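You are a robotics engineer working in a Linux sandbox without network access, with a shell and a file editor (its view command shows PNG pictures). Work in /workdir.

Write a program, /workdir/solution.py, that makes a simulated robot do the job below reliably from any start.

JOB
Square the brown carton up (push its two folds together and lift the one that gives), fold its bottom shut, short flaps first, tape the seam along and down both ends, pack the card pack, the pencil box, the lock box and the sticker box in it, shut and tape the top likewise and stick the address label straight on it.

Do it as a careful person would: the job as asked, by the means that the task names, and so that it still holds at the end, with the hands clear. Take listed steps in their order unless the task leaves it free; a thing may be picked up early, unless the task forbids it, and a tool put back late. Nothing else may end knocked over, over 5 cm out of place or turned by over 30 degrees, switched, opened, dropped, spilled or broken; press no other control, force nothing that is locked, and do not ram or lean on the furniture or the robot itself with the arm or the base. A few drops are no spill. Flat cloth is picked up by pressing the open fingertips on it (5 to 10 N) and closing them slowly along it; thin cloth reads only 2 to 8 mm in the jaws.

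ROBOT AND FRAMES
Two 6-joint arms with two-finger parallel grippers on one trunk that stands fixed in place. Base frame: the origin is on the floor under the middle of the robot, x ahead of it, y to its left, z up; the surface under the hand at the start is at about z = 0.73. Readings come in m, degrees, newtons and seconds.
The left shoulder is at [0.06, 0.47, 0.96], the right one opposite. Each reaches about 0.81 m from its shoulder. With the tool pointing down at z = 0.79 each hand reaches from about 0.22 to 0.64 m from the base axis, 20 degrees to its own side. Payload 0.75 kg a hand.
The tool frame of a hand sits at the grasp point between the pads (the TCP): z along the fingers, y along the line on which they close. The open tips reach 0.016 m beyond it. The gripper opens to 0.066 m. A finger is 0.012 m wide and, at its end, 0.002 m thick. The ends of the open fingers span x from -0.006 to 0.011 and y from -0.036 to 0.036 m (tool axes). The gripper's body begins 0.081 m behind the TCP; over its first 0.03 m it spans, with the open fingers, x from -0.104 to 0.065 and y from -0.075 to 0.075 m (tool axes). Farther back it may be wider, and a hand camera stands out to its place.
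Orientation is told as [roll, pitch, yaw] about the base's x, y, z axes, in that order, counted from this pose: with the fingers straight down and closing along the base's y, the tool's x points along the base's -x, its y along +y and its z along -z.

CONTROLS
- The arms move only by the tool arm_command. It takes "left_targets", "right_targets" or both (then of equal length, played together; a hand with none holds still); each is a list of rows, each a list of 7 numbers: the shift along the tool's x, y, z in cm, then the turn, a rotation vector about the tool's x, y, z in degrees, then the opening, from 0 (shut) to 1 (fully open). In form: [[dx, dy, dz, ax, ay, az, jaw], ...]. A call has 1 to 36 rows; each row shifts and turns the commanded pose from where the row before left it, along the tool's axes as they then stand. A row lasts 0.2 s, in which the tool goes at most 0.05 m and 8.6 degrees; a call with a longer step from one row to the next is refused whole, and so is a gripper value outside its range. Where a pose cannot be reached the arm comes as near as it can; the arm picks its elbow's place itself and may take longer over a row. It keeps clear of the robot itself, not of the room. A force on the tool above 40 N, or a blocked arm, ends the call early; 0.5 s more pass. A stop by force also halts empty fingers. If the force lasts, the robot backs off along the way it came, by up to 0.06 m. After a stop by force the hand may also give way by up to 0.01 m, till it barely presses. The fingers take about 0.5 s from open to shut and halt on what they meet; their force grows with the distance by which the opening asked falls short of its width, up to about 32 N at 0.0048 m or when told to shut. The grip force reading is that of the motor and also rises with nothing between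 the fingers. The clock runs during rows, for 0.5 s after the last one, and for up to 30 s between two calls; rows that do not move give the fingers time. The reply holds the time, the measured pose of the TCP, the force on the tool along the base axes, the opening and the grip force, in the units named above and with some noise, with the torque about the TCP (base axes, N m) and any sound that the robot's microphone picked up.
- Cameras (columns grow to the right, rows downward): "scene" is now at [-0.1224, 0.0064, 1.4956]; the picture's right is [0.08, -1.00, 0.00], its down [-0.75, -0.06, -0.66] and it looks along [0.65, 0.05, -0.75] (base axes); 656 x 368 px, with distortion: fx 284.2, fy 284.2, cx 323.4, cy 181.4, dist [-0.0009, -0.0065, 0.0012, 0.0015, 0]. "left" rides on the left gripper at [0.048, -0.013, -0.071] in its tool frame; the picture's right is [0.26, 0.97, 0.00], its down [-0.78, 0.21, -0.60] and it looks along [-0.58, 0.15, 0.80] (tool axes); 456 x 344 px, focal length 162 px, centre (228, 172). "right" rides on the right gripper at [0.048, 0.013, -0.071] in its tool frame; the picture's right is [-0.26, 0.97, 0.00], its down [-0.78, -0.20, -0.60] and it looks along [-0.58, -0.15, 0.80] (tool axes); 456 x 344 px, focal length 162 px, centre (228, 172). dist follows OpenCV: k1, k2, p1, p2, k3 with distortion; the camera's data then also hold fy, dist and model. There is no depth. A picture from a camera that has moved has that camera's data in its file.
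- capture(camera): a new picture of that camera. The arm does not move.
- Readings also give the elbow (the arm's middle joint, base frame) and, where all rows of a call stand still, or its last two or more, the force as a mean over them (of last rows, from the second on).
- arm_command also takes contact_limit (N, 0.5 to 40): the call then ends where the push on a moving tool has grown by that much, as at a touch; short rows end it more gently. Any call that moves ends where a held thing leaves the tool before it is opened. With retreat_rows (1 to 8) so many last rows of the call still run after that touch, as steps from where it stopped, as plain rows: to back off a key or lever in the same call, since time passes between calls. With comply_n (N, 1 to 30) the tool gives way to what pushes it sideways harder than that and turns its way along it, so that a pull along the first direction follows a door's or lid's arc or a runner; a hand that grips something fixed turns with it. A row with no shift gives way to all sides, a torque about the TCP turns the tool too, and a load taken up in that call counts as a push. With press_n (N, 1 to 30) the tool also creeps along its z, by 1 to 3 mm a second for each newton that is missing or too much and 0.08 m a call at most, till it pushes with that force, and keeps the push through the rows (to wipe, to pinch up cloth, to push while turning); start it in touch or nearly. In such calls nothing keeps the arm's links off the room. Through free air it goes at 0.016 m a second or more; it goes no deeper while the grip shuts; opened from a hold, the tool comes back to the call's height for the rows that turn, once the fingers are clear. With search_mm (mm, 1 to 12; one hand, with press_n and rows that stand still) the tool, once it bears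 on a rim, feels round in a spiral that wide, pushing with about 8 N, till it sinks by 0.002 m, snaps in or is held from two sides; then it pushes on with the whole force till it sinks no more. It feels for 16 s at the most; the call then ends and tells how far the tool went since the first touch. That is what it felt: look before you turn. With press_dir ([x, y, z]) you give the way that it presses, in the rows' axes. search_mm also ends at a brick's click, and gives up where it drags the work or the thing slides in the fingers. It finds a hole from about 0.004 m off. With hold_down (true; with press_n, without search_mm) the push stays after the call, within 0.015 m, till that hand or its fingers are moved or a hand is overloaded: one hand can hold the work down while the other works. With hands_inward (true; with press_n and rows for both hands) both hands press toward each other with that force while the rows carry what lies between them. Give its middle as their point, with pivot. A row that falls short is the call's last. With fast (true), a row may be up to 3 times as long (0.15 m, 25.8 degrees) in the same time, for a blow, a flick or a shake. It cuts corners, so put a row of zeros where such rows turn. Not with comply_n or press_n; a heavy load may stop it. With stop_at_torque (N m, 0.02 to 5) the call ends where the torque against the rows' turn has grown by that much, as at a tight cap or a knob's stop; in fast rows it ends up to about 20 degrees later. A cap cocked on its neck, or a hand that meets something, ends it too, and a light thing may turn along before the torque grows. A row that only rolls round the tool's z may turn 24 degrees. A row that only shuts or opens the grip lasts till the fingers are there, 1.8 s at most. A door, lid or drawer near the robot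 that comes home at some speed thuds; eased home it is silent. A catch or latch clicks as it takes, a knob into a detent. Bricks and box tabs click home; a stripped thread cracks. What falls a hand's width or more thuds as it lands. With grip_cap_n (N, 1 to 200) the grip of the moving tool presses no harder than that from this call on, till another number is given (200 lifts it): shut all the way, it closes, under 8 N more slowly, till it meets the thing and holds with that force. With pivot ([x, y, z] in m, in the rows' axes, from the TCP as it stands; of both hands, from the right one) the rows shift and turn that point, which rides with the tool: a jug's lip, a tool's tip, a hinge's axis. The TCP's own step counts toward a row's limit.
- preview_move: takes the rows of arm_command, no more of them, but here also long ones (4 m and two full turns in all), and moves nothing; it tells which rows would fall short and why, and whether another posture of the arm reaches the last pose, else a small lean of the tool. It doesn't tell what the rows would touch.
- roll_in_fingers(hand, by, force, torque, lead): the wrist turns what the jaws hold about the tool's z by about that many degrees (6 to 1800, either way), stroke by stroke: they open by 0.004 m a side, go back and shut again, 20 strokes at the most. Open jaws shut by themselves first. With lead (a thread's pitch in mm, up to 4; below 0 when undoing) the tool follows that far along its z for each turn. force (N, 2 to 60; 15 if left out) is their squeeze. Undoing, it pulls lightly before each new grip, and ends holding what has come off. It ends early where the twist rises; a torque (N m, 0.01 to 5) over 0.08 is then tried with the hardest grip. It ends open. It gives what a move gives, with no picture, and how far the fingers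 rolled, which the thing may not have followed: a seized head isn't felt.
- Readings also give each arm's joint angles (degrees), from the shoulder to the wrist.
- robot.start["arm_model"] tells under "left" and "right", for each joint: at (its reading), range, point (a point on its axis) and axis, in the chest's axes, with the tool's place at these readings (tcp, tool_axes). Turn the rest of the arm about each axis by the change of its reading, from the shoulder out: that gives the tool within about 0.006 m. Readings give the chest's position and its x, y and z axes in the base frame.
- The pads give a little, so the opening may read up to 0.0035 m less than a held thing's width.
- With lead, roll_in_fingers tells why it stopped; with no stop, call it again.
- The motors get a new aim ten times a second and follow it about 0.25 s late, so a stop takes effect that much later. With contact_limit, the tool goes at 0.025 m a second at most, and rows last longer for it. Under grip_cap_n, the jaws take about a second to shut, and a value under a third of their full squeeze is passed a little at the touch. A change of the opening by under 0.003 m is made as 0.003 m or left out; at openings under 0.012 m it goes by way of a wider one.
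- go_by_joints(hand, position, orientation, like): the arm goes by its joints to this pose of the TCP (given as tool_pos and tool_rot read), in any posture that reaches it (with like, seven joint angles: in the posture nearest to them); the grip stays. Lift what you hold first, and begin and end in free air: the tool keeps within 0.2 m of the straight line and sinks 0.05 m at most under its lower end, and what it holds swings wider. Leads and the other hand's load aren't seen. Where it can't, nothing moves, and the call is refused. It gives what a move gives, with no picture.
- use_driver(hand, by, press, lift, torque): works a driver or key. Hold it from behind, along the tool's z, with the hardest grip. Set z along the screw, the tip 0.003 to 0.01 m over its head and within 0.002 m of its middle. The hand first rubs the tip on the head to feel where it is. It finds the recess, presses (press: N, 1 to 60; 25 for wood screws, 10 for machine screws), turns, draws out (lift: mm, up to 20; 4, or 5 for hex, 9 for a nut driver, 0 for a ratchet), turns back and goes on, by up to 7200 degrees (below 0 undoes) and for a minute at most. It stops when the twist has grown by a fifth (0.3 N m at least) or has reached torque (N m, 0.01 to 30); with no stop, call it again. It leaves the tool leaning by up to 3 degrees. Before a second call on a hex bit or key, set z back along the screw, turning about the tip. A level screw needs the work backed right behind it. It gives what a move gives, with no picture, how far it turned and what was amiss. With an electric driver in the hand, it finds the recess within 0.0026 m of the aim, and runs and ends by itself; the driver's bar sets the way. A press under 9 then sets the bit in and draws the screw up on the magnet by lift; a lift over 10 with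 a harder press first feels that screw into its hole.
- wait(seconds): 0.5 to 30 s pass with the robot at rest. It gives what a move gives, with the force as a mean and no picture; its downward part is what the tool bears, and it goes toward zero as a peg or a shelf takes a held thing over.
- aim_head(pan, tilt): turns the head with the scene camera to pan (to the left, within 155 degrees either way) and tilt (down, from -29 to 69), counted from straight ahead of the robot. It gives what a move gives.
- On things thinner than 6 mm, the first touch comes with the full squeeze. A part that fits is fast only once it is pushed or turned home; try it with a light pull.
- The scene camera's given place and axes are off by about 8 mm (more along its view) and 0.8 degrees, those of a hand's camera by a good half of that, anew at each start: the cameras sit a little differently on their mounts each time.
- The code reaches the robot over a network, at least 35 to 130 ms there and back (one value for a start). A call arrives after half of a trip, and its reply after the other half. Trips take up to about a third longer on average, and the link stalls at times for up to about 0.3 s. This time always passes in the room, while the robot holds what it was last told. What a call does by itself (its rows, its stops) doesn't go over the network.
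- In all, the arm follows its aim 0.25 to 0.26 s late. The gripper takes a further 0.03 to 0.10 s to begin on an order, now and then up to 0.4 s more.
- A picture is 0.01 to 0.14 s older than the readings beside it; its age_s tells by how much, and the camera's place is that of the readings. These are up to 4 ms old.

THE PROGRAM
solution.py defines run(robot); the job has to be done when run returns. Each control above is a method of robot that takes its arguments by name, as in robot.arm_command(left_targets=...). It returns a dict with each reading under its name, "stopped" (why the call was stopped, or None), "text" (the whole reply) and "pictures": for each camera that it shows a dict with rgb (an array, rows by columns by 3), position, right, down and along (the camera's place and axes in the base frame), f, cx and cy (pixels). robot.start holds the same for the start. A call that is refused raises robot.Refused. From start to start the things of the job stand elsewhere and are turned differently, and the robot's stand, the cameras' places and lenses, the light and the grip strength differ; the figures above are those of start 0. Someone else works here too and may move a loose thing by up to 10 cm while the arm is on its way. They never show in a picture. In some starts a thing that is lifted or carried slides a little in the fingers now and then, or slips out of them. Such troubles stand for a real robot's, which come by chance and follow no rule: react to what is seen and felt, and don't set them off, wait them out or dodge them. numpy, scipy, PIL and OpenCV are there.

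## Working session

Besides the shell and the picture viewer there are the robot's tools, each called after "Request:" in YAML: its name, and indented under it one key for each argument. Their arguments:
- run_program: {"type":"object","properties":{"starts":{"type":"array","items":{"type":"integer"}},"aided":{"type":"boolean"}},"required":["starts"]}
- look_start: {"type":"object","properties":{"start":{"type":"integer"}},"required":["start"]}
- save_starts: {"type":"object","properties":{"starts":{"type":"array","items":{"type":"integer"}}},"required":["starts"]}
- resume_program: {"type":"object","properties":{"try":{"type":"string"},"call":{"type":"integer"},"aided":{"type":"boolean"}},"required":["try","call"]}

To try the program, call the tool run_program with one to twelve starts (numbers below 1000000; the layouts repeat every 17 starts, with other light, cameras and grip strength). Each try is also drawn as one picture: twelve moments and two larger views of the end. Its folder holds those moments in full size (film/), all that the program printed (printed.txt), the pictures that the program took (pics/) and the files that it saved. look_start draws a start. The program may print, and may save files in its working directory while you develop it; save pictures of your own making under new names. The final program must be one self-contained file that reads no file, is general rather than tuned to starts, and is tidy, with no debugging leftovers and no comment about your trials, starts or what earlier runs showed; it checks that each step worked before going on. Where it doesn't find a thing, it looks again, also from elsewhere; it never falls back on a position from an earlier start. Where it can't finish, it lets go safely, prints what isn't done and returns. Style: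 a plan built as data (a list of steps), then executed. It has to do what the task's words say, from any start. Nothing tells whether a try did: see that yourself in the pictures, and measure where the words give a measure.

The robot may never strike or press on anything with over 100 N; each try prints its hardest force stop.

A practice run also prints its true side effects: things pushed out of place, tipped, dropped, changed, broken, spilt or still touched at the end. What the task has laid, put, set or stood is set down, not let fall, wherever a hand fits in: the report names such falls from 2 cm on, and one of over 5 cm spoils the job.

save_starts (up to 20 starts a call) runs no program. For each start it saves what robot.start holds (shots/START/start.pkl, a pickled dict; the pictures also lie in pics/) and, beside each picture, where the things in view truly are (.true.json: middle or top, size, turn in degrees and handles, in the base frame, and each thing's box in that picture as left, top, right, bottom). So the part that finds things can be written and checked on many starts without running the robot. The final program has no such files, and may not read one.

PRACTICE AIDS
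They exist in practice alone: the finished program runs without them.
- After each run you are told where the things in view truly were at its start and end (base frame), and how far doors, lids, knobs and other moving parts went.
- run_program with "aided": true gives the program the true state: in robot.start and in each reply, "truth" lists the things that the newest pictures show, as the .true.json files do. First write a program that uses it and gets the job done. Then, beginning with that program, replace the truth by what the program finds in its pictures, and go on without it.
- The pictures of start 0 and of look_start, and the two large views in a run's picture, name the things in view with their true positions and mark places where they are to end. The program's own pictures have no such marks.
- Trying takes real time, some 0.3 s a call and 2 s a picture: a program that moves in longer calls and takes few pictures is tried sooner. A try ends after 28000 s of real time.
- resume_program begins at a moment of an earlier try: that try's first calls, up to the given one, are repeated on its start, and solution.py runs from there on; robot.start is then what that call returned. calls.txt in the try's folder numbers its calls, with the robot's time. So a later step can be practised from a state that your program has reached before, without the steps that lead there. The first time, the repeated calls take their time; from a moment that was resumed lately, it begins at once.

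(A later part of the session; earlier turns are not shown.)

```bash
cd /workdir; cat src/45_carton.py src/55_survey.py src/70_boxes.py dev/wrap.py
```

```text
# ---------------------------------------------------------------- the opened carton

# Its place is the middle of its four walls: y along the seam toward the near end, x toward the left long wall.
HALF_WIDE, HALF_LONG, FLAP = 0.075, 0.105, 0.076
SHORT_HINGE, LONG_HINGE, LID, BOARD = 0.042, 0.046, 0.049, 0.004
ON_FLAPS, ON_BOTTOM = LONG_HINGE + FLAP, LID
Carton = namedtuple("Carton", "spot skew flaps height lying", defaults=(False,))
OPEN, SHUT = (0.0,) * 4, (90.0,) * 4  # the upper flaps: left, near, right, far; inward counts up


def place_of(carton):
    if carton.lying:
        skew = np.radians(carton.skew)
        return on_table(carton.spot) @ T([0, HALF_WIDE * np.sin(skew), BOARD + HALF_WIDE * np.cos(skew)], Ry(-90))
    return raised(on_table(carton.spot), carton.height)


def panels_of(carton):
    """Walls and flaps as parallelograms, each beginning with its hinge."""
    across, along = HALF_WIDE * Rz(carton.skew)[:, 0] + BOARD / 2 * X, (HALF_LONG + BOARD / 2) * Y
    corners = np.array([across - along, across + along, along - across, -across - along])
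    panels = []
    for k, angle in enumerate(np.radians(carton.flaps)):
        start, end, hinge = corners[k], corners[(k + 1) % 4], (LONG_HINGE, SHORT_HINGE)[k % 2] * Z
        run = unit(end - start)
        panels.append([start - hinge, end - hinge, end + hinge, start + hinge])
        swings = [(hinge, np.cos(angle) * Z + np.sin(angle) * np.cross(Z, run))] if k % 2 == 0 or min(carton.flaps[::2]) < 75 else []
        for level, way in swings + ([(-hinge, -Z)] if carton.height == ON_FLAPS else []):
            a, b = start + level + BOARD * run * (k % 2), end + level - BOARD * run * (k % 2)
            panels.append([a, b, b + FLAP * way, a + FLAP * way])
    return app(place_of(carton), panels)


def carton_shape(carton):
    panels = panels_of(carton)
    return outline(panels), panels


def carton_box(carton):
    place = on_table(carton.spot)
    points = app(inv(place), panels_of(carton).reshape(-1, 3))
    low, high = points.min(0), points.max(0)
    return place @ T((low + high) / 2 * [1, 1, 0]), (*(high - low + BOARD)[:2], high[2] + BOARD)


# ---------------------------------------------------------------- tuning the arms and cameras to the things

SURVEY = {
    "left": [[24, 35, 78, 44, 73, -144], [65, 3, 101, -18, 59, -38], [51, 0, 144, 159, 20, -13],
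             [40, 46, 41, 23, 99, 10], [13, 30, 98, 66, 69, 91], [64, 1, 114, -19, 29, 163]],
    "right": [[35, 44, 52, 12, 91, -117], [16, 25, 99, 45, 69, -59], [40, -3, 148, 131, 19, -16],
              [67, -2, 112, -30, 58, -57], [55, 6, 103, -6, 54, 58], [6, 30, 94, 53, 77, 104]],
}
OFFSET_SPREAD = [1.0, 1.4, 1.4, 3.0, 2.5, 3.0]
MOUNT_SPREAD = [0.0025] * 3 + [0.35] * 3
SCENE_SPREAD = [0.006] * 3 + [0.8] * 3


def tune(hands, views, spots):
    """Sets the joints' offsets and the cameras' errors, and gives the things' true spots, that explain all views at once."""
    names, cameras = list(spots), ["scene", *SIDE]
    all_of = lambda places: joined([shape_of(name, spot) for name, spot in zip(names, places)])
    rough = np.array([spots[name] for name in names])
    offsets, shifts = {}, []
    for hand in SIDE:
        own = [view for view in views if view.name == hand]
        moved = lambda shift: rough + shift + np.radians(shift[2]) * (rough - rough.mean(0)) @ np.array([[0, 1, 0], [-1, 0, 0], [0, 0, 0]])
        fits = [Fit(own, lambda values: all_of(moved(values[6:])), [0] * 6 + start, OFFSET_SPREAD + [0.012, 0.012, 0.8],
                    lambda values: [hands.camera(hand, view.told, np.zeros(6), values[:6]) for view in own])
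                for start in ([0, 0, 0], [0.012, 0, 0], [-0.012, 0, 0])]
        best = max(fits, key=lambda fit: fit.score)
        offsets[hand] = best.values[:6]
        shifts.append(moved(best.values[6:]))
    placed = np.mean(shifts, axis=0)
    scene = [view for view in views if view.name == "scene"]
    error = Fit(scene, lambda values: all_of(placed), np.zeros(6), SCENE_SPREAD, lambda values: [nudged(view.told, values) for view in scene]).values

    def places(values):
        errors, turns = dict(zip(cameras, values[:18].reshape(3, 6))), dict(zip(SIDE, values[18:30].reshape(2, 6)))
        return [hands.camera(view.name, view.told, errors[view.name], turns.get(view.name)) for view in views]

    spread = SCENE_SPREAD + MOUNT_SPREAD * 2 + OFFSET_SPREAD * 2 + [0.02, 0.02, 10] * len(names)
    fit = Fit(views, lambda values: all_of(values[30:].reshape(-1, 3)), np.r_[np.zeros(30), placed.ravel()], spread, places,
              start=np.r_[error, np.zeros(12), offsets["left"], offsets["right"], placed.ravel()], rounds=5)
    if fit.score < 0.55:
        raise Trouble("the pictures of the three cameras do not agree")
    hands.camera_error = dict(zip(cameras, fit.values[:18].reshape(3, 6)))
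    hands.offsets = dict(zip(SIDE, fit.values[18:30].reshape(2, 6)))
    hands.aim = {hand: hands.at(hand) for hand in SIDE}
    for view in views:
        view.place = hands.camera(view.name, view.told)
    return dict(zip(names, fit.values[30:].reshape(-1, 3)))


# ---------------------------------------------------------------- picking and placing the small boxes

def jaw_for(name):
    return min(1.0, (ITEMS[name].size[1] + 0.018) / WIDE_OPEN)


def turns_of(name):
    size = ITEMS[name].size
    return (0, 90, 180, 270) if size[0] == size[1] else (0, 180)


def grip_room(job, name, hand, pose):
    """The room that a hand has round this grip of a box, and on its way out; up to 12 mm counts."""
    hands = job.hands
    if hands.spare(hand, pose) < 3:
        return -1.0
    return min(0.012, hands.clearance(hand, [pose, backed(pose, 0.02), backed(pose, 0.045)], jaw_for(name), (name,)))


def packing_grip(job, name, spot):
    """A nearly upright grip of the left hand, which fits into the carton; None if there is none."""
    grips = [item_grip(turn, pitch, 0.014 * (pitch > -5)) for pitch in (0, -8, -14) for turn in turns_of(name)]
    return next((grip for grip in grips if grip_room(job, name, "left", on_table(spot) @ grip) > 0.008), None)


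def take(job, name, choose):
    """Picks a box up; choose gives the hand and the grip for its spot."""
    hands = job.hands
    job.look_for(name, "left")
    for _ in range(4):
        spot = job.spots[name]
        hand, grip, *more = choose()
        hands.travel({hand: hands.hovering(hand, backed(on_table(spot) @ grip, 0.045), 0.02)}, {hand: jaw_for(name)})
        turn = wrap(job.look_for(name, hand)[2] - spot[2], 360 / len(turns_of(name)))
        job.note(name, [*job.spots[name][:2], spot[2] + turn])
        if np.linalg.norm(job.spots[name][:2] - spot[:2]) > 0.012 or abs(turn) > 10:
            continue
        pose = on_table(job.spots[name]) @ grip
        hands.travel({hand: backed(pose, 0.04)}, ignore=(name,))
        hands.settle(hand)
        hands.move({hand: pose}, step=0.012)
        hands.settle(hand, within=0.003)
        hands.grip({hand: 0}, 12)
        if abs(hands.gap(hand) - ITEMS[name].size[1] + 0.002) < 0.004:
            job.note(name, None)
            hands.load[hand] = Load(0.8, np.zeros(3), box_points(inv(grip), ITEMS[name].size))
            hands.move({hand: [raised(pose, 0.006), raised(backed(pose, 0.04), 0.006)]}, step=0.015)
            return hand, grip, *more
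        hands.grip({hand: jaw_for(name)})
        hands.move({hand: backed(pose, 0.05)}, step=0.015)
    raise Trouble(f"the {name} would not be gripped")


def still_holding(job, hand, name):
    if job.hands.gap(hand) < ITEMS[name].size[1] - 0.012:
        job.hands.load[hand] = NO_LOAD
        raise Trouble(f"the {name} has slipped out of the fingers")


def set_down(job, hand, name, pose):
    """Lowers a held box from just over its place until it bears on something, and lets go."""
    hands = job.hands
    still_holding(job, hand, name)
    hands.settle(hand)
    hands.move({hand: pressing(hand, raised(pose, -0.002), -4 * Z)}, step=0.008)
    hands.load[hand] = NO_LOAD
    hands.grip({hand: jaw_for(name)})


def parking_plan(job, name):
    """A hand, a grip and a spot out of the way where the left hand can take the box for packing."""
    here, size = job.spots[name], ITEMS[name].size
    grips = [(hand, item_grip(turn, pitch, along), abs(pitch) + 200 * abs(along)) for hand in SIDE for turn in turns_of(name)
             for pitch in (0, 15, -15, 30, -30, 42, -42) for along in ((0,) if size[0] < 0.08 else (0, 0.02, -0.02))]
    rated = [(grip_room(job, name, hand, on_table(here) @ grip) - 0.00002 * cost, hand, grip) for hand, grip, cost in grips]
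    rated = sorted((entry for entry in rated if entry[0] > 0.002), key=lambda entry: -entry[0])
    others = [box for other in job.spots if other != name for box in job.hands.room[other]]
    outline_of = lambda spot: box_points(on_table(spot), size, 0.025)

    def free_spots(xs, ys, reserved):
        merits = []
        for spot in map(np.array, itertools.product(xs, ys, (0, 30, 60, 90, 120, 150))):
            inside = job.on_top(rectangle(on_table(spot), size))
            if inside > 0.012 and box_distance(reserved, on_table(spot), size).min() > 0.016:
                gap = min(box_distance(outline_of(spot), *box).min() for box in others)
                if gap > 0.016:
                    merits.append((min(gap, 0.03) + min(inside, 0.02) + 0.02 * spot[1] - 0.03 * max(gap - 0.04, 0), spot))
        return [spot for _, spot in sorted(merits, key=lambda pair: -pair[0])]

    for spots in (free_spots(np.arange(0.24, 0.62, 0.015), np.arange(0.08, 0.46, 0.015), job.reserved()),
                  free_spots(np.arange(0.26, 0.46, 0.02), np.arange(-0.06, 0.14, 0.02), np.zeros((1, 3)))):
        for spot in spots[:150]:
            if packing_grip(job, name, spot) is not None:
                for _, hand, grip in rated[:12]:
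                    for turn in (0, 180):
                        if grip_room(job, name, hand, on_table(spot + [0, 0, turn]) @ grip) > 0.01:
                            return hand, grip, spot + [0, 0, turn]
    raise Trouble(f"there is no grip and no free place for the {name}")


def park(job, name):
    hands = job.hands
    hand, grip, spot = take(job, name, lambda: parking_plan(job, name))
    pose = on_table(spot) @ grip
    hands.travel({hand: raised(pose, 0.02)})
    set_down(job, hand, name, pose)
    job.note(name, spot)
    hands.move({hand: backed(pose, 0.05)}, step=0.02)
    if hand == "right":
        hands.rest(hand)


def parkable(job, name):
    try:
        return bool(parking_plan(job, name))
    except Trouble:
        return False


def make_room(job):
    """Moves the small boxes aside that lie where the carton and the hands will be."""
    for name in ITEMS:
        if name not in job.spots:
            job.look_for(name, *SIDE)
    for _ in range(10):
        room = {name: box_distance(job.reserved(), *job.hands.room[name][0]).min() for name in ITEMS}
        in_the_way = sorted((name for name in ITEMS if room[name] < 0.01), key=lambda name: -job.spots[name][1])
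        name = next((name for name in in_the_way if parkable(job, name)), None)
        if name is None:
            break
        park(job, name)
    if min(room.values()) < -0.005:
        raise Trouble("the small boxes could not be moved out of the way")




# ======================= dev only
import pickle, time, base64, sys, traceback
np.set_printoptions(precision=3, suppress=True, linewidth=190)
class Log:
    def __init__(s, robot):
        s.robot = robot; s.Refused = robot.Refused; s.start = robot.start; s.t0 = time.time(); s.n = 0; s.truth = {}; s.fresh = {}
        s.items = [('start', {}, s.strip(robot.start))]; s.marks = {}
    def strip(s, r):
        if 'truth' in r: s.fresh = {t['name']: t for t in r['truth']}; s.truth.update(s.fresh)
        r = dict(r); r['pictures'] = {c: {k: v for k, v in p.items() if k != 'rgb'} for c, p in r.get('pictures', {}).items()}
        return r
    def __getattr__(s, n):
        def f(**k):
            r = getattr(s.robot, n)(**k); s.n += 1; s.items.append((n, k, s.strip(r)))
            if r.get('stopped'): print('   STOP', r['stopped'][:110])
            for key in r:
                if 'out of reach' in key: print('   SHORT', key[:12], str(r[key])[:150])
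            return r
        return f
f0 = lambda v: ','.join(f'{x:.0f}' for x in v)
_play = Hands.play
def play(s, paths, jaws=None, **o):
    n = len(s.heard); ok = _play(s, paths, jaws, **o); fr = sys._getframe(1)
    while fr.f_code.co_name in ('move', 'grip', 'settle', 'travel', 'rest', '<lambda>', '<dictcomp>'): last = fr.f_code.co_name; fr = fr.f_back
    print(f"#{LOG.n} {s.reading['t']:.0f}s {fr.f_code.co_name}:{sys._getframe(1).f_code.co_name}", *(f"{h[0]} {f0(s.at(h)[:3,3]*1000)} e {f0((s.at(h)-s.aim[h])[:3,3]*1000)} F {f0(s.reading[h+'_ft_force'])} g {s.gap(h)*1000:.1f} |" for h in paths), s.heard[n:].strip())
    if sys._getframe(1).f_code.co_name in PROBE: probe()
    LOG.items.append(('joints', {}, {h: (sys._getframe(1).f_code.co_name, joints_for(h, s.sent[h])[0], joints_for(h, s.read(h))[0], joints_for(h, s.aim[h])[0] - s.offsets[h], s.heading[h].copy(), s.trim[h].copy()) for h in paths} | {'pictures': {}}))
    return ok
Hands.play = play
def mark(job, step=None):
    h = job.hands; r = h.robot; h.robot = None
    f = io.BytesIO(); Pick(f).dump((job, step, LOG.n, LOG.truth)); LOG.marks[LOG.n] = f.getvalue(); h.robot = r
import io
class Pick(pickle.Pickler):
    def persistent_id(s, o): return o.__name__ if isinstance(o, type) and globals().get(o.__name__) is o else None
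class Unpick(pickle.Unpickler):
    def persistent_load(s, n): return globals()[n]
def state(tag=''):
    o = []
    for n, t in LOG.fresh.items():
        if 'now' in t:
            if 'flap' in n and abs(t['now']) < 1.5 or ('back wall' in n or 'right wall' in n) and 'brown carton left wall' in LOG.fresh: continue
            o.append(''.join(w[0] for w in n.split()[2:]).upper() + f"={t['now']:.0f}")
    g = lambda n: np.array(LOG.fresh['brown carton ' + n]['centre'])
    for a, b, turn in (('left wall', 'right wall', -90), ('left top flap', 'right top flap', -90), ('left bottom flap', 'right bottom flap', -90)):
        if all('brown carton ' + n in LOG.fresh for n in (a, b)):
            d = g(a) - g(b); o.append(f"at {f0((g(a)+g(b))*500)} yaw {wrap(np.degrees(np.arctan2(d[1],d[0]))+turn-45,180)+45:.0f}"); break
    print('   TRUE', tag, ' '.join(sorted(o)))
PROBE = set(); STOP = None; INIT = None
def probe(tag=''):
    LOG.capture(camera='scene'); state(tag)
_move = Hands.move
def move(s, *a, **k):
    _move(s, *a, **k)
    if sys._getframe(1).f_code.co_name in PROBE: probe()
Hands.move = move
class Halt(Exception): pass
def traced(k, step):
    def action(job):
        mark(job, k)
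        if STOP and step.name.startswith(STOP): raise Halt()
        print(f'== {LOG.n} [{k}] {step.name}'); step.action(job)
        if k == 1: print('   chosen', {n: v.round(3).tolist() for n, v in job.chosen.items()})
        if job.carton: probe(); c = job.carton; print('   OWN at', f0(np.array(c.spot) * [1000, 1000, 1]), 'skew', round(c.skew), 'flaps', f0(c.flaps))
    return step._replace(action=action)
PLAN = [traced(k, step) for k, step in enumerate(PLAN)]
_run = run
def resumed(robot):
    job, step, LOG.n, LOG.truth = Unpick(io.BytesIO(base64.b64decode(INIT))).load(); job.hands.robot = robot
    if 'body' in globals(): body(job)
    else: carry_out(job, step)
def run(robot):
    global LOG
    LOG = Log(robot); out = sys.stdout; sys.stdout = open('log.txt', 'w', buffering=1)
    try: (resumed if INIT else _run)(LOG)
    except Halt: pass
    except Exception: traceback.print_exc(file=sys.stdout)
    finally:
        pickle.dump(LOG.items, open('log.pkl', 'wb')); pickle.dump(LOG.marks, open('marks.pkl', 'wb')); print('real', round(time.time() - LOG.t0)); sys.stdout.close(); sys.stdout = out
def once(*names):
    """dev: no second try of these steps"""
    def guard(step):
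        def action(job):
            try: step.action(job)
            except Trouble as t: print('Trouble', t); probe(); raise Halt()
        return step._replace(action=action)
    PLAN[:] = [guard(s) if any(s.name.startswith(n) for n in names) else s for s in PLAN]
```

```bash
cd /workdir; cat src/30_vision.py; sed -n 1,140p src/40_things.py
```

```text
# ---------------------------------------------------------------- pictures and edge fitting

CELL = 0.004
GRID = np.stack(np.meshgrid(np.arange(0.17, 0.87, CELL), np.arange(-0.76, 0.6, CELL), TABLE, indexing="ij"), -1)[:, :, 0]
WOOD = np.array([0.0, 0.25, 0.27])
Colour = namedtuple("Colour", "hue width palest deepest darkest lightest", defaults=(9.0, -1.0, 9.0))


def camera_place(picture):
    axes = np.array([picture["right"], picture["down"], picture["along"]], float).T
    u, _, v = np.linalg.svd(axes)
    return T(picture["position"], u @ v)


class View:
    """A picture and where its camera stood; free marks what is not the robot, body what is neither wood nor card."""

    def __init__(self, picture, place):
        self.place, self.rgb = place, np.asarray(picture["rgb"])
        self.focal = np.array([picture["f"], picture.get("fy", picture["f"])], float)
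        self.centre = np.array([picture["cx"], picture["cy"]], float) - 0.5
        self.lens = np.array(picture.get("dist", np.zeros(5)), float)
        r, g, b = np.moveaxis(np.log(self.rgb.astype(np.float32) + 12), 2, 0)
        self.tones = np.dstack([(r + g + b) / 3, 1.5 * (r - g), 1.0 * (g - b)])
        soft = cv2.GaussianBlur(self.rgb, (0, 0), 1).astype(np.float32)
        top, low = soft.max(2), soft.min(2)
        robot = ((top < 100) & (top - low < 9 + 0.12 * top)).astype(np.uint8)
        robot = cv2.morphologyEx(robot, cv2.MORPH_OPEN, np.ones((5, 5), np.uint8))
        self.free = 1 - cv2.dilate(robot, np.ones((3, 3), np.uint8)).astype(np.float32)
        self.wood = self.wood_tones()
        self.body = np.clip(np.linalg.norm((self.tones - self.wood)[..., 1:], axis=2) / 0.1 - 1.1, 0, 1)

    def pixels(self, points, place=None):
        local = app(inv(self.place if place is None else place), points)
        x, y = np.moveaxis(local[..., :2] / np.maximum(local[..., 2:], 1e-3), -1, 0)
        k1, k2, p1, p2, k3 = self.lens
        r2 = np.minimum(x * x + y * y, 4)
        gain = 1 + r2 * (k1 + r2 * (k2 + r2 * k3))
        bent = [x * gain + 2 * p1 * x * y + p2 * (r2 + 2 * x * x), y * gain + 2 * p2 * x * y + p1 * (r2 + 2 * y * y)]
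        return np.stack(bent, -1) * self.focal + self.centre

    def on_level(self, pixels, height):
        """The points at this height that the pixels show."""
        matrix = np.array([[self.focal[0], 0, self.centre[0]], [0, self.focal[1], self.centre[1]], [0, 0, 1]])
        flat = cv2.undistortPoints(np.array(pixels, np.float64).reshape(-1, 1, 2), matrix, self.lens)[:, 0]
        rays = np.c_[flat, np.ones(len(flat))] @ self.place[:3, :3].T
        return self.place[:3, 3] + rays * ((height - self.place[2, 3]) / np.minimum(rays[:, 2:], -1e-3))

    def sample(self, image, pixels):
        grid = np.asarray(pixels, np.float32)
        flat = grid.reshape(-1, grid.shape[-2], 2)
        got = cv2.remap(image, flat, None, cv2.INTER_LINEAR, borderValue=0)
        return got.reshape(grid.shape[:-1] + image.shape[2:])

    def plan(self, image, height, grid=GRID):
        """The image as seen from above, if all in it lay at this height."""
        return self.sample(image, self.pixels(grid + (height - TABLE) * Z))

    def wood_tones(self):
        """The wood in the middle of the table is the measure of all colours."""
        middle = GRID[30:112:2, 45:260:2]
        shown = self.plan(self.free, TABLE, middle) > 0.9
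        tones = self.plan(self.tones, TABLE, middle)[shown] if shown.sum() > 200 else self.tones[self.free > 0]
        return np.median(tones, axis=0) if len(tones) else np.zeros(3, np.float32)

    def painted(self, colour):
        """1 where a pixel has this colour, else 0."""
        light, red, yellow = np.moveaxis(cv2.GaussianBlur(self.tones, (0, 0), 0.6) - self.wood + WOOD, 2, 0)
        depth, hue = np.hypot(red, yellow), np.degrees(np.arctan2(yellow, red))
        right = (np.abs(wrap(hue - colour.hue)) <= colour.width) & (depth >= colour.palest) & (depth < colour.deepest)
        return (right & (light > colour.darkest) & (light < colour.lightest)).astype(np.float32)

    def uncover(self, points):
        """Tells that what is dark between these points is not the robot."""
        if (app(inv(self.place), points)[:, 2] > 0.03).all():
            hull = cv2.convexHull(self.pixels(points).clip(-2000, 2000).astype(np.int32))
            cv2.fillConvexPoly(self.free, hull, 1.0)
            cv2.polylines(self.free, [hull], True, 1.0, 9)

    def edge_strength(self, ends, inside, reach):
        """For each short line: how much of an edge or dark streak runs beside it, pixel by pixel, 0 to 1."""
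        run = ends[:, 1] - ends[:, 0]
        normal = run[:, ::-1] * [-1, 1] / np.linalg.norm(run, axis=1, keepdims=True)
        along = ends[:, None, 0] + run[:, None] * np.linspace(0.05, 0.95, 10)[:, None]
        grid = along[:, :, None] + normal[:, None, None] * np.arange(-reach - 3, reach + 4)[:, None]
        tones = self.sample(self.tones, grid).mean(1)
        step = gaussian_filter1d(tones, 1.1, axis=1, order=1) * 1.1
        streak = gaussian_filter1d(tones[..., 0], 1.1, axis=1, order=2).clip(0) * 1.5
        energy = np.sqrt((step ** 2).sum(2) + streak ** 2)
        entering = gaussian_filter1d(self.sample(self.body, grid).mean(1), 1.5, axis=1, order=1) * inside[:, None]
        likely = np.where(inside[:, None] == 0, 1, np.clip(entering * 7, 0, 1))
        energy = np.where(inside[:, None] == 0, energy, np.linalg.norm(step * [0.4, 1, 1], axis=2))
        hidden = maximum_filter1d(1 - self.sample(self.free, grid).mean(1), 5, axis=1) > 0.05
        return normal, (likely * energy / (energy + 0.014))[:, 3:-3], hidden[:, 3:-3]


def covered(eye, points, faces):
    """Which points lie behind one of the faces (parallelograms), seen from the eye."""
    if not len(faces):
        return np.zeros(len(points), bool)
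    corner, u, v = faces[:, 0], faces[:, 1] - faces[:, 0], faces[:, 3] - faces[:, 0]
    normal = np.cross(u, v)
    rays = points - eye
    share = ((corner - eye) * normal).sum(1) / (rays @ normal.T + 1e-12)
    hit = eye + rays[:, None] * share[..., None] - corner
    area = (normal ** 2).sum(1)
    a, b = (hit * np.cross(v, normal)).sum(2) / area, (hit * np.cross(normal, u)).sum(2) / area
    before = (1 - share) * np.linalg.norm(rays, axis=1)[:, None] > 0.005
    return (before & (share > 0) & (a > 0) & (a < 1) & (b > 0) & (b < 1)).any(1)


class Pieces:
    """The edges of a shape that a view should show, cut into short lines.

    An edge is its two ends and two more points. For the edge of a coloured body these lie on its two faces,
    and it counts only as part of the body's outline; for any other edge they repeat its ends.
    """

    def __init__(self, view, shape, place=None, length=14):
        self.view = view
        edges, faces = shape
        place = view.place if place is None else place
        spans = np.linalg.norm(np.diff(view.pixels(edges[:, :2], place), axis=1)[:, 0], axis=1)
        rays = edges - place[:3, 3]
        sides = np.sign(np.round((np.cross(rays[:, 0], rays[:, 1])[:, None] * rays[:, 2:]).sum(2), 9))
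        counts = np.clip(np.minimum(spans / length, np.linalg.norm(edges[:, 1] - edges[:, 0], axis=1) / 0.018), 1, 12).astype(int)
        self.edge = np.repeat(np.arange(len(edges)), counts)
        self.share = np.concatenate([0.04 + 0.92 * (np.arange(n)[:, None] + [0, 1]) / n for n in counts])
        points = self.points(edges)
        ends = view.pixels(points, place)
        height, width = view.free.shape
        keep = ((ends > 2) & (ends < [width - 3, height - 3])).all((1, 2))
        keep &= (sides[:, 0] == sides[:, 1])[self.edge]
        keep &= (app(inv(place), points)[..., 2] > 0.03).all(1) & (np.linalg.norm(ends[:, 1] - ends[:, 0], axis=1) > 4)
        keep &= ~covered(place[:3, 3], points.reshape(-1, 3), faces).reshape(-1, 2).any(1)
        self.edge, self.share, self.ends = self.edge[keep], self.share[keep], ends[keep]
        self.inside = sides[self.edge, 0]

    def points(self, edges):
        start, end = edges[self.edge, :1], edges[self.edge, 1:2]
        return start + (end - start) * self.share[..., None]

    def look(self, reach):
        self.normal, self.strength, self.hidden = self.view.edge_strength(self.ends, self.inside, reach)

    def shift(self, edges, place=None):
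        """How far each piece has gone across itself, in pixels, when the edges lie like this."""
        middle = self.view.pixels(self.points(edges).mean(1), place)
        return ((middle - self.ends.mean(1)) * self.normal).sum(1)

    def nearest_edges(self):
        """Where the edge beside each piece lies, and how much to trust it."""
        self.look(4)
        strength = np.where(self.hidden, 0, self.strength)
        peak = (strength[:, 1:-1] >= strength[:, :-2]) & (strength[:, 1:-1] >= strength[:, 2:])
        at = (strength[:, 1:-1] * peak * np.exp(-np.arange(-3, 4) ** 2 / 40)).argmax(1) + 1
        rows = np.arange(len(at))
        left, top, right = (self.strength[rows, at + k] for k in (-1, 0, 1))
        self.found = at - 4 + np.clip((right - left) / np.maximum(4 * top - 2 * left - 2 * right, 1e-6), -0.5, 0.5)
        self.trust = np.clip((top - 0.25) / 0.35, 0, 1) * peak[rows, at - 1] * ~self.hidden[rows, at]


class Fit:
    """Numbers that lay a shape's edges on the edges seen in the views."""

    def __init__(self, views, shape, guess, spread, places=None, start=None, rounds=3):
        self.views, self.shape = views, shape
        self.places = places or (lambda values: [view.place for view in views])
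        self.guess, self.spread = np.array(guess, float), np.array(spread, float)
        self.values, self.score, self.seen, self.doubt = self.guess if start is None else start, 0.0, 0, self.spread
        for narrow in (1.0, 0.35) if start is None else ():
            self.search(narrow)
        for _ in range(rounds):
            self.refine()

    def cut(self):
        shape = self.shape(self.values)
        return [(k, pieces) for k, place in enumerate(self.places(self.values))
                for pieces in [Pieces(self.views[k], shape, place)] if len(pieces.edge)]

    def slopes(self, parts):
        def shifts(values):
            edges, places = self.shape(values)[0], self.places(values)
            return np.concatenate([pieces.shift(edges, places[k]) for k, pieces in parts])

        here = shifts(self.values)
        return here, np.array([(shifts(self.values + step) - here) * 20 for step in np.diag(self.spread / 20)]).T

    def search(self, narrow):
        parts = self.cut()
        if not parts:
            return
        for _, pieces in parts:
            pieces.look(1)
        here, slopes = self.slopes(parts)
        reach = int(np.clip(2.5 * narrow * np.percentile(np.linalg.norm(slopes, axis=1), 85), 5, 70))
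        for _, pieces in parts:
            pieces.look(reach)
        strength = np.concatenate([np.where(pieces.hidden, 0.4, pieces.strength) for _, pieces in parts])
        random = np.random.default_rng(0)
        rows, start = np.arange(len(here)), (self.values - self.guess) / self.spread
        best, width = np.zeros((1, len(start))), narrow
        for blur in np.geomspace(max(reach / 10, 1), 0.7, 6):
            soft = gaussian_filter1d(maximum_filter1d(strength, 1 + 2 * int(blur / 1.5), axis=1), blur, axis=1)
            soft[:, [0, -1]] = 0.25
            tries = best[random.integers(len(best), size=3000)]
            tries = np.vstack([best, tries + random.normal(size=tries.shape) * width * (random.random(tries.shape) < 0.7)])
            at = np.clip(np.rint(tries @ slopes.T + here + reach), 0, 2 * reach).astype(int)
            merit = soft[rows, at].sum(1) - 0.25 * ((tries + start) ** 2).sum(1)
            best, width = tries[np.argsort(-merit)[:40]], width * 0.55
        self.values = self.values + best[0] * self.spread

    def refine(self):
        parts = self.parts = self.cut()
        if not parts:
            return
        for _, pieces in parts:
            pieces.nearest_edges()
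        here, slopes = self.slopes(parts)
        wanted = np.concatenate([pieces.found for _, pieces in parts]) - here
        trust = np.concatenate([pieces.trust for _, pieces in parts])
        start, step = (self.values - self.guess) / self.spread, np.zeros(len(self.guess))
        for _ in range(6):
            miss = wanted - slopes @ step
            weight = trust / (1 + (miss / 0.9) ** 2)
            normal = slopes.T @ (slopes * weight[:, None]) + np.eye(len(step))
            step = np.linalg.solve(normal, slopes.T @ (weight * wanted) - start)
        self.values = self.values + step * self.spread
        self.doubt = np.sqrt(np.diag(np.linalg.inv(normal))) * self.spread
        shown = ~np.concatenate([pieces.hidden[:, 4] for _, pieces in parts])
        self.seen = int(shown.sum())
        self.score = float((trust * np.exp(-(miss / 1.6) ** 2)).sum() / (self.seen + 2))


# ---------------------------------------------------------------- what the things look like

Item = namedtuple("Item", "size colour")
ITEMS = {
    "card pack": Item((0.092, 0.056, 0.024), Colour(-4, 20, 0.18, 0.85)),
    "pencil box": Item((0.096, 0.046, 0.018), Colour(77, 14, 0.58)),
    "lock box": Item((0.062, 0.042, 0.032), Colour(219, 25, 0.25)),
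    "sticker box": Item((0.054, 0.054, 0.028), Colour(147, 22, 0.25)),
}
RED = Colour(5, 16, 0.95)
WHITE = Colour(0, 180, 0.0, 0.13, 0.25)
DARK = Colour(0, 180, 0.0, 0.2, -9.0, -0.3)
BROWN = Colour(47, 18, 0.22, 0.62)
FEEDER_SIZE, LABEL_SIZE, LABEL_HEIGHT, LABEL_AHEAD = (0.118, 0.12, 0.075), (0.06, 0.076), 0.076, 0.053
LEAFLET_SIZE = (0.19, 0.42, 0.28)
FLAT_SIZE, FLAT_MIDDLE = (0.244, 0.36, 0.013), T([0, -0.075, 0])
GUN_HEIGHT, ROLL, ROLL_RADIUS, HUB_RADIUS = 0.029, np.array([0.033, 0.007, 0]), 0.056, 0.038
HANDLE = T([-0.0905, -0.017, -0.015]), (0.125, 0.022, 0.03)
NO_FACES = np.zeros((0, 4, 3))


def plain(lines):
    return np.tile(lines, (1, 2, 1))


def outline(faces):
    return plain(np.stack([faces, np.roll(faces, -1, axis=1)], 2).reshape(-1, 2, 3))


def joined(shapes):
    return tuple(np.concatenate(part) for part in zip(*shapes))


def rectangle(place, size):
    return app(place, np.array([[1, 1, 0], [-1, 1, 0], [-1, -1, 0], [1, -1, 0]]) * [size[0] / 2, size[1] / 2, 0])


def box_shape(place, size):
    """Edges and faces of a box that stands on the origin of its place."""
    low, high = rectangle(place, size), rectangle(place @ T(size[2] * Z), size)
    after, before = [1, 2, 3, 0], [3, 0, 1, 2]
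    edges = [(low, low[after], low[before], high), (high, high[after], high[before], low), (low, high, low[after], low[before])]
    return np.vstack([np.stack(edge, 1) for edge in edges]), np.vstack([[high], np.stack([low, low[after], high[after], high], 1)])


def label_shape(place):
    corners = rectangle(place, LABEL_SIZE)
    return np.stack([np.roll(corners, -k, 0) for k in range(4)], 1), NO_FACES


def feeder_shape(place):
    """The feeder; its x leads away from the label that sticks out of it."""
    return np.zeros((0, 4, 3)), box_shape(place, FEEDER_SIZE)[1]


def flat_shape(place):
    """The flat carton; its place is under the middle of the lower long wall, y toward the left fold."""
    lines = [[[x, y0, z0], [x, y1, z1]] for x in (-0.121, -0.044, 0.044, 0.121)
             for y0, z0, y1, z1 in ((0.104, 0.008, -0.044, 0.012), (-0.046, 0.012, -0.254, 0.012))]
    lines += [[[x0, y, z], [x1, y, z]] for y, z in ((0.105, 0.006), (-0.045, 0.012), (-0.255, 0.010))
              for x0, x1 in ((-0.121, -0.046), (-0.044, 0.044), (0.046, 0.121))]
    return plain(app(place, lines)), NO_FACES


def gun_shape(place, side=1):
    """The handle and one side of the roll; x leads from the handle to the roller, z along the roll's axis."""
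    turns = np.radians(np.arange(0, 360, 24))
    circle = np.stack([np.cos(turns), np.sin(turns), 0 * turns], 1)
    rings = [ROLL + circle * radius * 1.007 + side * 0.024 * Z for radius in (ROLL_RADIUS, HUB_RADIUS)]
    return joined([(outline(app(place, rings)), NO_FACES), box_shape(place @ HANDLE[0], HANDLE[1])])


def shape_of(name, spot):
    """A thing as it lies on the table."""
    place = on_table(spot)
    if name in ITEMS:
        return box_shape(place, ITEMS[name].size)
    return {"flat": flat_shape, "feeder": feeder_shape, "gun": lambda at: gun_shape(raised(at, GUN_HEIGHT))}[name](place)


# ---------------------------------------------------------------- finding the things anywhere on the table

def colour_map(views, colour, height):
    """Seen from above: the share of the views that show this colour there."""
    votes = sum(view.plan(view.painted(colour), height) for view in views)
    return (votes / np.maximum(sum(view.plan(view.free, height) for view in views), 1)).astype(np.float32)


def blur(image, width):
    return cv2.GaussianBlur(image, (0, 0), width / CELL)


def summits(merit, count):
    """The cells of the best few summits of a map."""
    tops = np.argwhere(merit == cv2.dilate(merit, np.ones((15, 15))))
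    return [tuple(cell) for cell in tops[np.argsort(-merit[tuple(tops.T)])[:count]]]


def square_grid(half, spacing):
    steps = np.arange(-round(half / spacing), round(half / spacing) + 1) * spacing
    return np.stack(np.meshgrid(steps, steps, 0, indexing="ij"), -1)[:, :, 0]


def matched(merit_on, width):
    """Spots in the order of their merit; merit_on gives it for a turned grid of points."""
    found = []
    for turn in np.arange(-width, width + 1, 5.0):
        points = app(on_table([0.45, -0.15, turn]), square_grid(0.66, CELL))
        merit = merit_on(points) * (np.abs(points[..., :2] - [0.45, -0.15]) < [0.27, 0.58]).all(-1)
        found += [(merit[cell], [*points[cell][:2], turn]) for cell in summits(merit, 3)]
    return [spot for _, spot in sorted(found, key=lambda pair: -pair[0])]


def pattern(lines=(), boxes=()):
    """A small map round its middle, of lines and of weighted rectangles."""
    image = np.zeros((141, 141), np.float32)
    cell = lambda point: (round(point[1] / CELL) + 70, round(point[0] / CELL) + 70)
    for start, end in lines:
        cv2.line(image, cell(start), cell(end), 1.0)
    for start, end, weight in boxes:
        cv2.rectangle(image, cell(start), cell(end), weight, -1)
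    return image


def flat_guesses(views):
    lines = flat_shape(T())[0][:, :2]
    lengthwise = np.abs(lines[:, 1, 1] - lines[:, 0, 1]) > 0.01
    strangers = [view.free * (1 - view.painted(BROWN)) for view in views]

    def merit_on(points):
        merit = 0
        for view, strange in zip(views, strangers):
            tones, free, strange = (view.plan(image, TABLE + 0.01, points) for image in (view.tones, view.free, strange))
            for axis, chosen in enumerate((lengthwise, ~lengthwise)):
                smooth = gaussian_filter1d(tones, 3, axis=1 - axis)
                step = (gaussian_filter1d(smooth, 0.9, axis=axis, order=1) ** 2).sum(2)
                energy = np.sqrt(step + (1.5 * gaussian_filter1d(smooth[..., 0], 0.9, axis=axis, order=2).clip(0)) ** 2)
                edges = cv2.erode(free, np.ones((7, 7))) * energy / (energy + 0.014)
                edges = maximum_filter1d(edges - gaussian_filter1d(edges, 5, axis=axis), 3, axis=axis)
                merit += cv2.filter2D(edges, -1, pattern(lines[chosen]), borderType=0)
```

```bash
cd /workdir; cat runs/079_start14/log.txt | cut -c1-200; ls runs/079_start14 runs/079_start14/pics | head -60; cat dev/e23.py
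```

```text
== 115 [6] fold the bottom's short flaps
#116 191s pinch_flaps:travel l 374,-18,1019 e -3,-1,0 F -6,9,-3 g 65.8 | r 418,-238,1020 e 1,1,1 F -4,-2,-1 g 65.6 | 
#117 193s pinch_flaps:move l 377,-23,964 e -1,0,-0 F 1,-0,1 g 65.8 | r 417,-237,963 e -0,-1,-1 F -1,0,2 g 65.6 | 
#118 199s pinch_flaps:grip l 377,-24,961 e -1,-0,-4 F 6,-6,5 g 4.2 | r 415,-237,959 e -2,-2,-5 F 1,-0,3 g 3.3 | 
#119 204s fold_short_flaps:move l 309,-39,963 e -2,-0,-1 F -5,12,-3 g 3.3 | r 489,-163,965 e 1,-1,1 F -8,-7,-3 g 3.1 | 
   TRUE  BBF=-2 LBF=-2 LW=90 RBF=-4 at 401,-97,855 yaw 55
#121 206s swing_flaps:swing_flaps l 326,-57,957 e -15,-5,-1 F -0,-6,6 g 15.6 | r 468,-148,962 e 11,-11,3 F 4,-2,5 g 16.7 | 
   TRUE  BBF=-2 FTF=3 LBF=17 LW=86 RBF=26 at 402,-101,851 yaw 57
#123 209s swing_flaps:swing_flaps l 337,-68,955 e -15,-9,19 F -4,3,10 g 24.9 | r 451,-138,937 e 6,-7,-1 F -5,-5,2 g 14.7 | 
   TRUE  BBF=-2 LBF=33 LW=87 RBF=65 at 404,-105,851 yaw 57
   STOP stopped in row 7 (left hand): the force on the tool passed its limit at 46 N (the readings are from after the 
#125 211s swing_flaps:swing_flaps l 331,-74,959 e 0,0,0 F -2,3,0 g 37.2 | r 459,-148,921 e 0,0,0 F 10,5,4 g 0.2 | 
   TRUE  BBF=-5 FTF=7 LBF=18 LW=87 RBF=80 at 412,-116,851 yaw 59
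Trouble a flap has jammed
   TRUE  BBF=-5 FTF=7 LBF=18 LW=87 RBF=80 at 412,-116,851 yaw 59
real 41
runs/079_start14:
calls.txt
film
film.png
log.pkl
log.txt
marks.pkl
pics
printed.txt
solution.py

runs/079_start14/pics:
136_scene.json
136_scene.png
142_scene.json
142_scene.png
144_scene.json
144_scene.png
146_scene.json
146_scene.png
148_scene.json
148_scene.png
149_scene.json
149_scene.png
def body(b):
    b.grip('right',.6); b.move('right',sh(b.cmd['right'],[0,-.03,.065]),sh(b.cmd['right'],[-.06,-.15,.09]),step=.02,tag='off'); snap(b)
    S=stand(b); print('S',S[:3,3],rotv(S[:3,:3]))
    def F(h,al,tau,g=None,r=.054,off=0):
        s=-SIDE[h]; rho=np.radians(al+tau)
        if g is None: g=(.004*np.cos(rho)+(.076-r)*np.sin(rho))*np.clip((100-al-tau)/25,0,1)
        R=Rx(-s*tau)@R0
        return S@tip(np.array([0,s*.105,.164])+Rx(s*al)@[0,s*(.004+off),r],R,(0,s*g/2,.016))
    both=lambda f,**k:b.move2(f('left'),f('right'),**k)
    b.play({h:b.jpath(h,sh(F(h,0,25,0),[0,0,.055])) for h in SIDE},{h:1 for h in SIDE},tag='over')
    both(lambda h:[F(h,0,18)],step=.012,tag='down'); snap(b,'left','right','scene')
    b.play({h:[b.cmd[h]]*6 for h in SIDE},{h:0 for h in SIDE},grip_cap_n=8,tag='pinch'); snap(b)
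    S=T([.39,-.01,.733]); both(lambda h:[F(h,0,6)],step=.008,tag='carry'); snap(b); S=T([.39,-.01,.73])
    tau=lambda al:np.interp(al,[0,45,90,130],[6,24,42,34])
    al=0
    for to in(15,30,45,65,90,110,130):
        both(lambda h:[F(h,x,tau(x)) for x in np.arange(al+5,to+1,5)],step=.008,tag=f'to{to}'); snap(b); al=to
    both(lambda h:[b.cmd[h]@T([0,0,-.05]),b.cmd[h]@T([0,0,-.13])],step=.015,tag='off'); snap(b)
    b.call('wait',seconds=20); snap(b)
```

View /workdir/runs/079_start14/film.png

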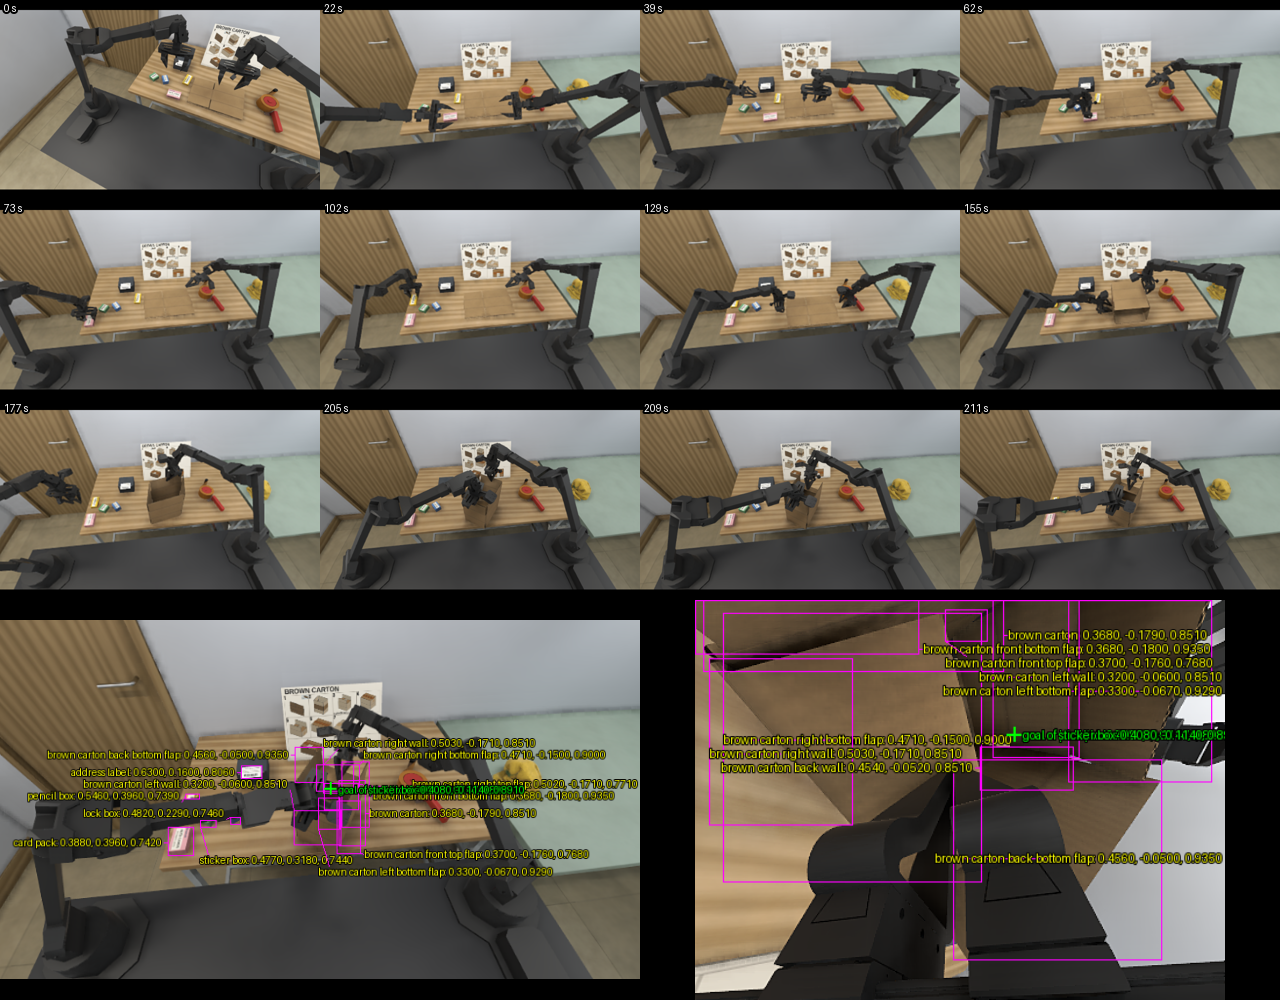

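```bash
cd /workdir; cat dev/e25.py | head -60; cat dev/e27.py | head -70
```

```text
def body(b):
    S=stand(b); hz=.164
    RR=lambda t:Rz(90)@Ry(-t)@R0@Rz(180); RL=lambda t:Rz(-90)@Ry(-t)@R0
    H2=lambda z:S@tip([.015,-.068,hz+z],RR(48))
    H1=lambda x,y,z,t=33,o=0:S@tip([x,y,hz+z],Rx(-o)@Ry(-t)@R0)
    b.move('left',sh(b.cmd['left'],[0,.03,.05]),grip_cap_n=200); b.move('right',sh(b.cmd['right'],[0,-.03,.03]),grip_cap_n=200)
    b.swing('right',H2(.06)); b.move('right',H2(-.016),step=.008,tag='hold'); snap(b)
    b.swing('left',H1(.048,.018,.10,33,8),jaw=1); snap(b,'left','scene')
    b.move('left',H1(.048,.018,.05),H1(.048,.016,-.02),step=.008,tag='down'); snap(b,'left','scene')
    b.move('left',H1(.048,0,-.048),step=.005,tag='mid'); snap(b,'left','scene')
    b.move('right',H2(.03),step=.012,tag='off'); snap(b,'left','scene')
    def P(h,be,back=0):
        s=SIDE[h]; R=RR(75) if s>0 else RL(75)
        return S@T([s*.075,0,hz+.004],Ry(-s*be))@T([s*.002,-s*(.097+back),.047],R)
    b.move('right',sh(P('right',0,.05),[-.02,0,0]),P('right',0,.045),jaw=.7,step=.02); b.move('right',P('right',0),step=.012,tag='in'); snap(b,'right','scene')
    b.grip('right',0,tag='pinch'); snap(b)
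    b.move('right',*[P('right',x) for x in range(5,41,5)],tag='roll'); snap(b,'left','scene')
    b.grip('left',.3); snap(b)
    b.move('left',H1(.03,0,.01,22,5),H1(.012,.005,.07,10,22),H1(.01,.03,.12,10,35),step=.012,turn=5,tag='out'); snap(b)
    b.move('right',*[P('right',x) for x in range(45,71,5)],tag='roll'); snap(b)
    b.move('left',sh(b.cmd['left'],[-.04,.13,0])); b.swing('left',P('left',0,.05),jaw=.7); b.move('left',P('left',0),step=.012,tag='in'); snap(b,'left','scene')
    b.grip('left',0,tag='pinch'); snap(b)
    b.move('left',*[P('left',x) for x in range(5,41,5)],tag='roll'); snap(b)
    b.move('left',*[P('left',x) for x in range(45,71,5)],tag='roll'); snap(b)
    b.move2([P('left',x) for x in(75,80,85)],[P('right',x) for x in(75,80,85)],tag='roll'); snap(b)
    b.move2([P('left',x) for x in(70,55,40)],[P('right',x) for x in(70,55,40)],turn=5,tag='back'); snap(b)
    b.play({h:[b.cmd[h]]*3 for h in SIDE},{h:.3 for h in SIDE}); b.move2([P('left',40,.07)],[P('right',40,.07)],step=.015,tag='off'); snap(b)
def body(b):
    S=stand(b); hz=.168
    def P(be,back=0):
        return S@T([-.075,0,hz],Ry(be))@T([-.002,.093+back,.05],Rz(-90)@Ry(-72)@R0@Rz(180))
    b.swing('left',sh(P(0,.07),[-.02,.08,.06]),jaw=.7); b.move('left',P(0,.07),step=.02); b.move('left',P(0),step=.012,tag='in'); snap(b,'left','scene')
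    b.grip('left',0,tag='pinch'); snap(b)
    if b.gap('left')<.001: return
    b.move('left',*[P(x) for x in range(5,41,5)],tag='roll'); snap(b)
    b.move('left',*[P(x) for x in range(45,81,5)],tag='roll'); snap(b,'left','scene')
    b.move('left',*[P(x) for x in range(70,39,-10)],turn=5,tag='back'); b.grip('left',.4); b.move('left',P(40,.06),step=.015); 
    b.move('left',sh(b.cmd['left'],[0,.1,.08])); snap(b)
    S=stand(b); print('S',S[:3,3],rotv(S[:3,:3]))
    def F(h,al,p,r=.056,off=0,y=.03,f=0):
        s=-SIDE[h]; R=Ry(90-p)@R0 if s>0 else Ry(p-90)@R0@Rz(180)
        return loaded(b,h,S@tip(np.array([s*.075,y,hz])+Ry(-s*al)@[s*(.004+off),0,r],R,(-.006*np.clip(al/60,0,1),0,.016)),S[:3,:3]@Ry(-s*al)@[s*f,0,0])
    b.play({h:b.jpath(h,sh(F(h,38,40,off=.04),[0,0,.03])) for h in SIDE},{'left':.7,'right':.7}); snap(b,'left','scene')
    b.move2([F('left',38,40)],[F('right',38,45)],step=.012,tag='in'); snap(b)
    for a0,a1 in((38,60),(60,75),(75,90)):
        fs=np.linspace(a0,a1,5)[1:]
        b.move2([F('left',a,np.interp(a,[38,90],[40,28]),f=(a-30)/6) for a in fs],[F('right',a,50,r=np.interp(a,[60,90],[.056,.045]),f=(a-30)/6) for a in fs],step=.012,tag='fold'); snap(b)
    snap(b,'left','right')
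    L=lambda x,z,F=0,p=28:loaded(b,'left',S@tip([x,.03,hz+z],Ry(90-p)@R0,(-.006,0,.016)),[0,0,F])
    b.move('left',L(.015,.012,8),L(-.018,.012,8),L(-.018,.004,16),step=.005,tag='over'); snap(b,'left','scene')
    b.move('right',sh(b.cmd['right'],[0,-.02,.07]),step=.012); snap(b,'left','scene')
    b.move('left',L(-.018,.004,22),step=.005,tag='more'); snap(b,'left','scene')
    b.move('right',sh(b.cmd['right'],[0,-.15,.05])); b.call('aim_head',pan=-25,tilt=50); snap(b)
    g=b.truth['red tape gun']; G=T(g['centre'],Rz(g['yaw']))
    H=T([-0.056,-0.017,-0.002],Ry(-20)@R0@Rz(180))
    b.swing('right',sh(G@H,[0,0,.1]),jaw=1,tag='over'); b.move('right',G@H,step=.012,tag='down'); b.grip('right',0,tag='grip')
    b.move('right',sh(G@H,[.02,0,.1]),sh(G@H,[.03,0,.2]),step=.012,tag='lift'); snap(b)
    H=T([-0.052,-0.017,-0.002],Ry(-30)@R0@Rz(180))
    G=true_gun(b,(b.at('right')@inv(H))[:3,:3]); H=inv(G)@b.at('right'); print('H',H[:3,3],rotv(H[:3,:3]@Rz(180)@R0)); b.mem['H']=H; b.mem['S']=S; b.call('aim_head',pan=-8,tilt=50); snap(b)
```

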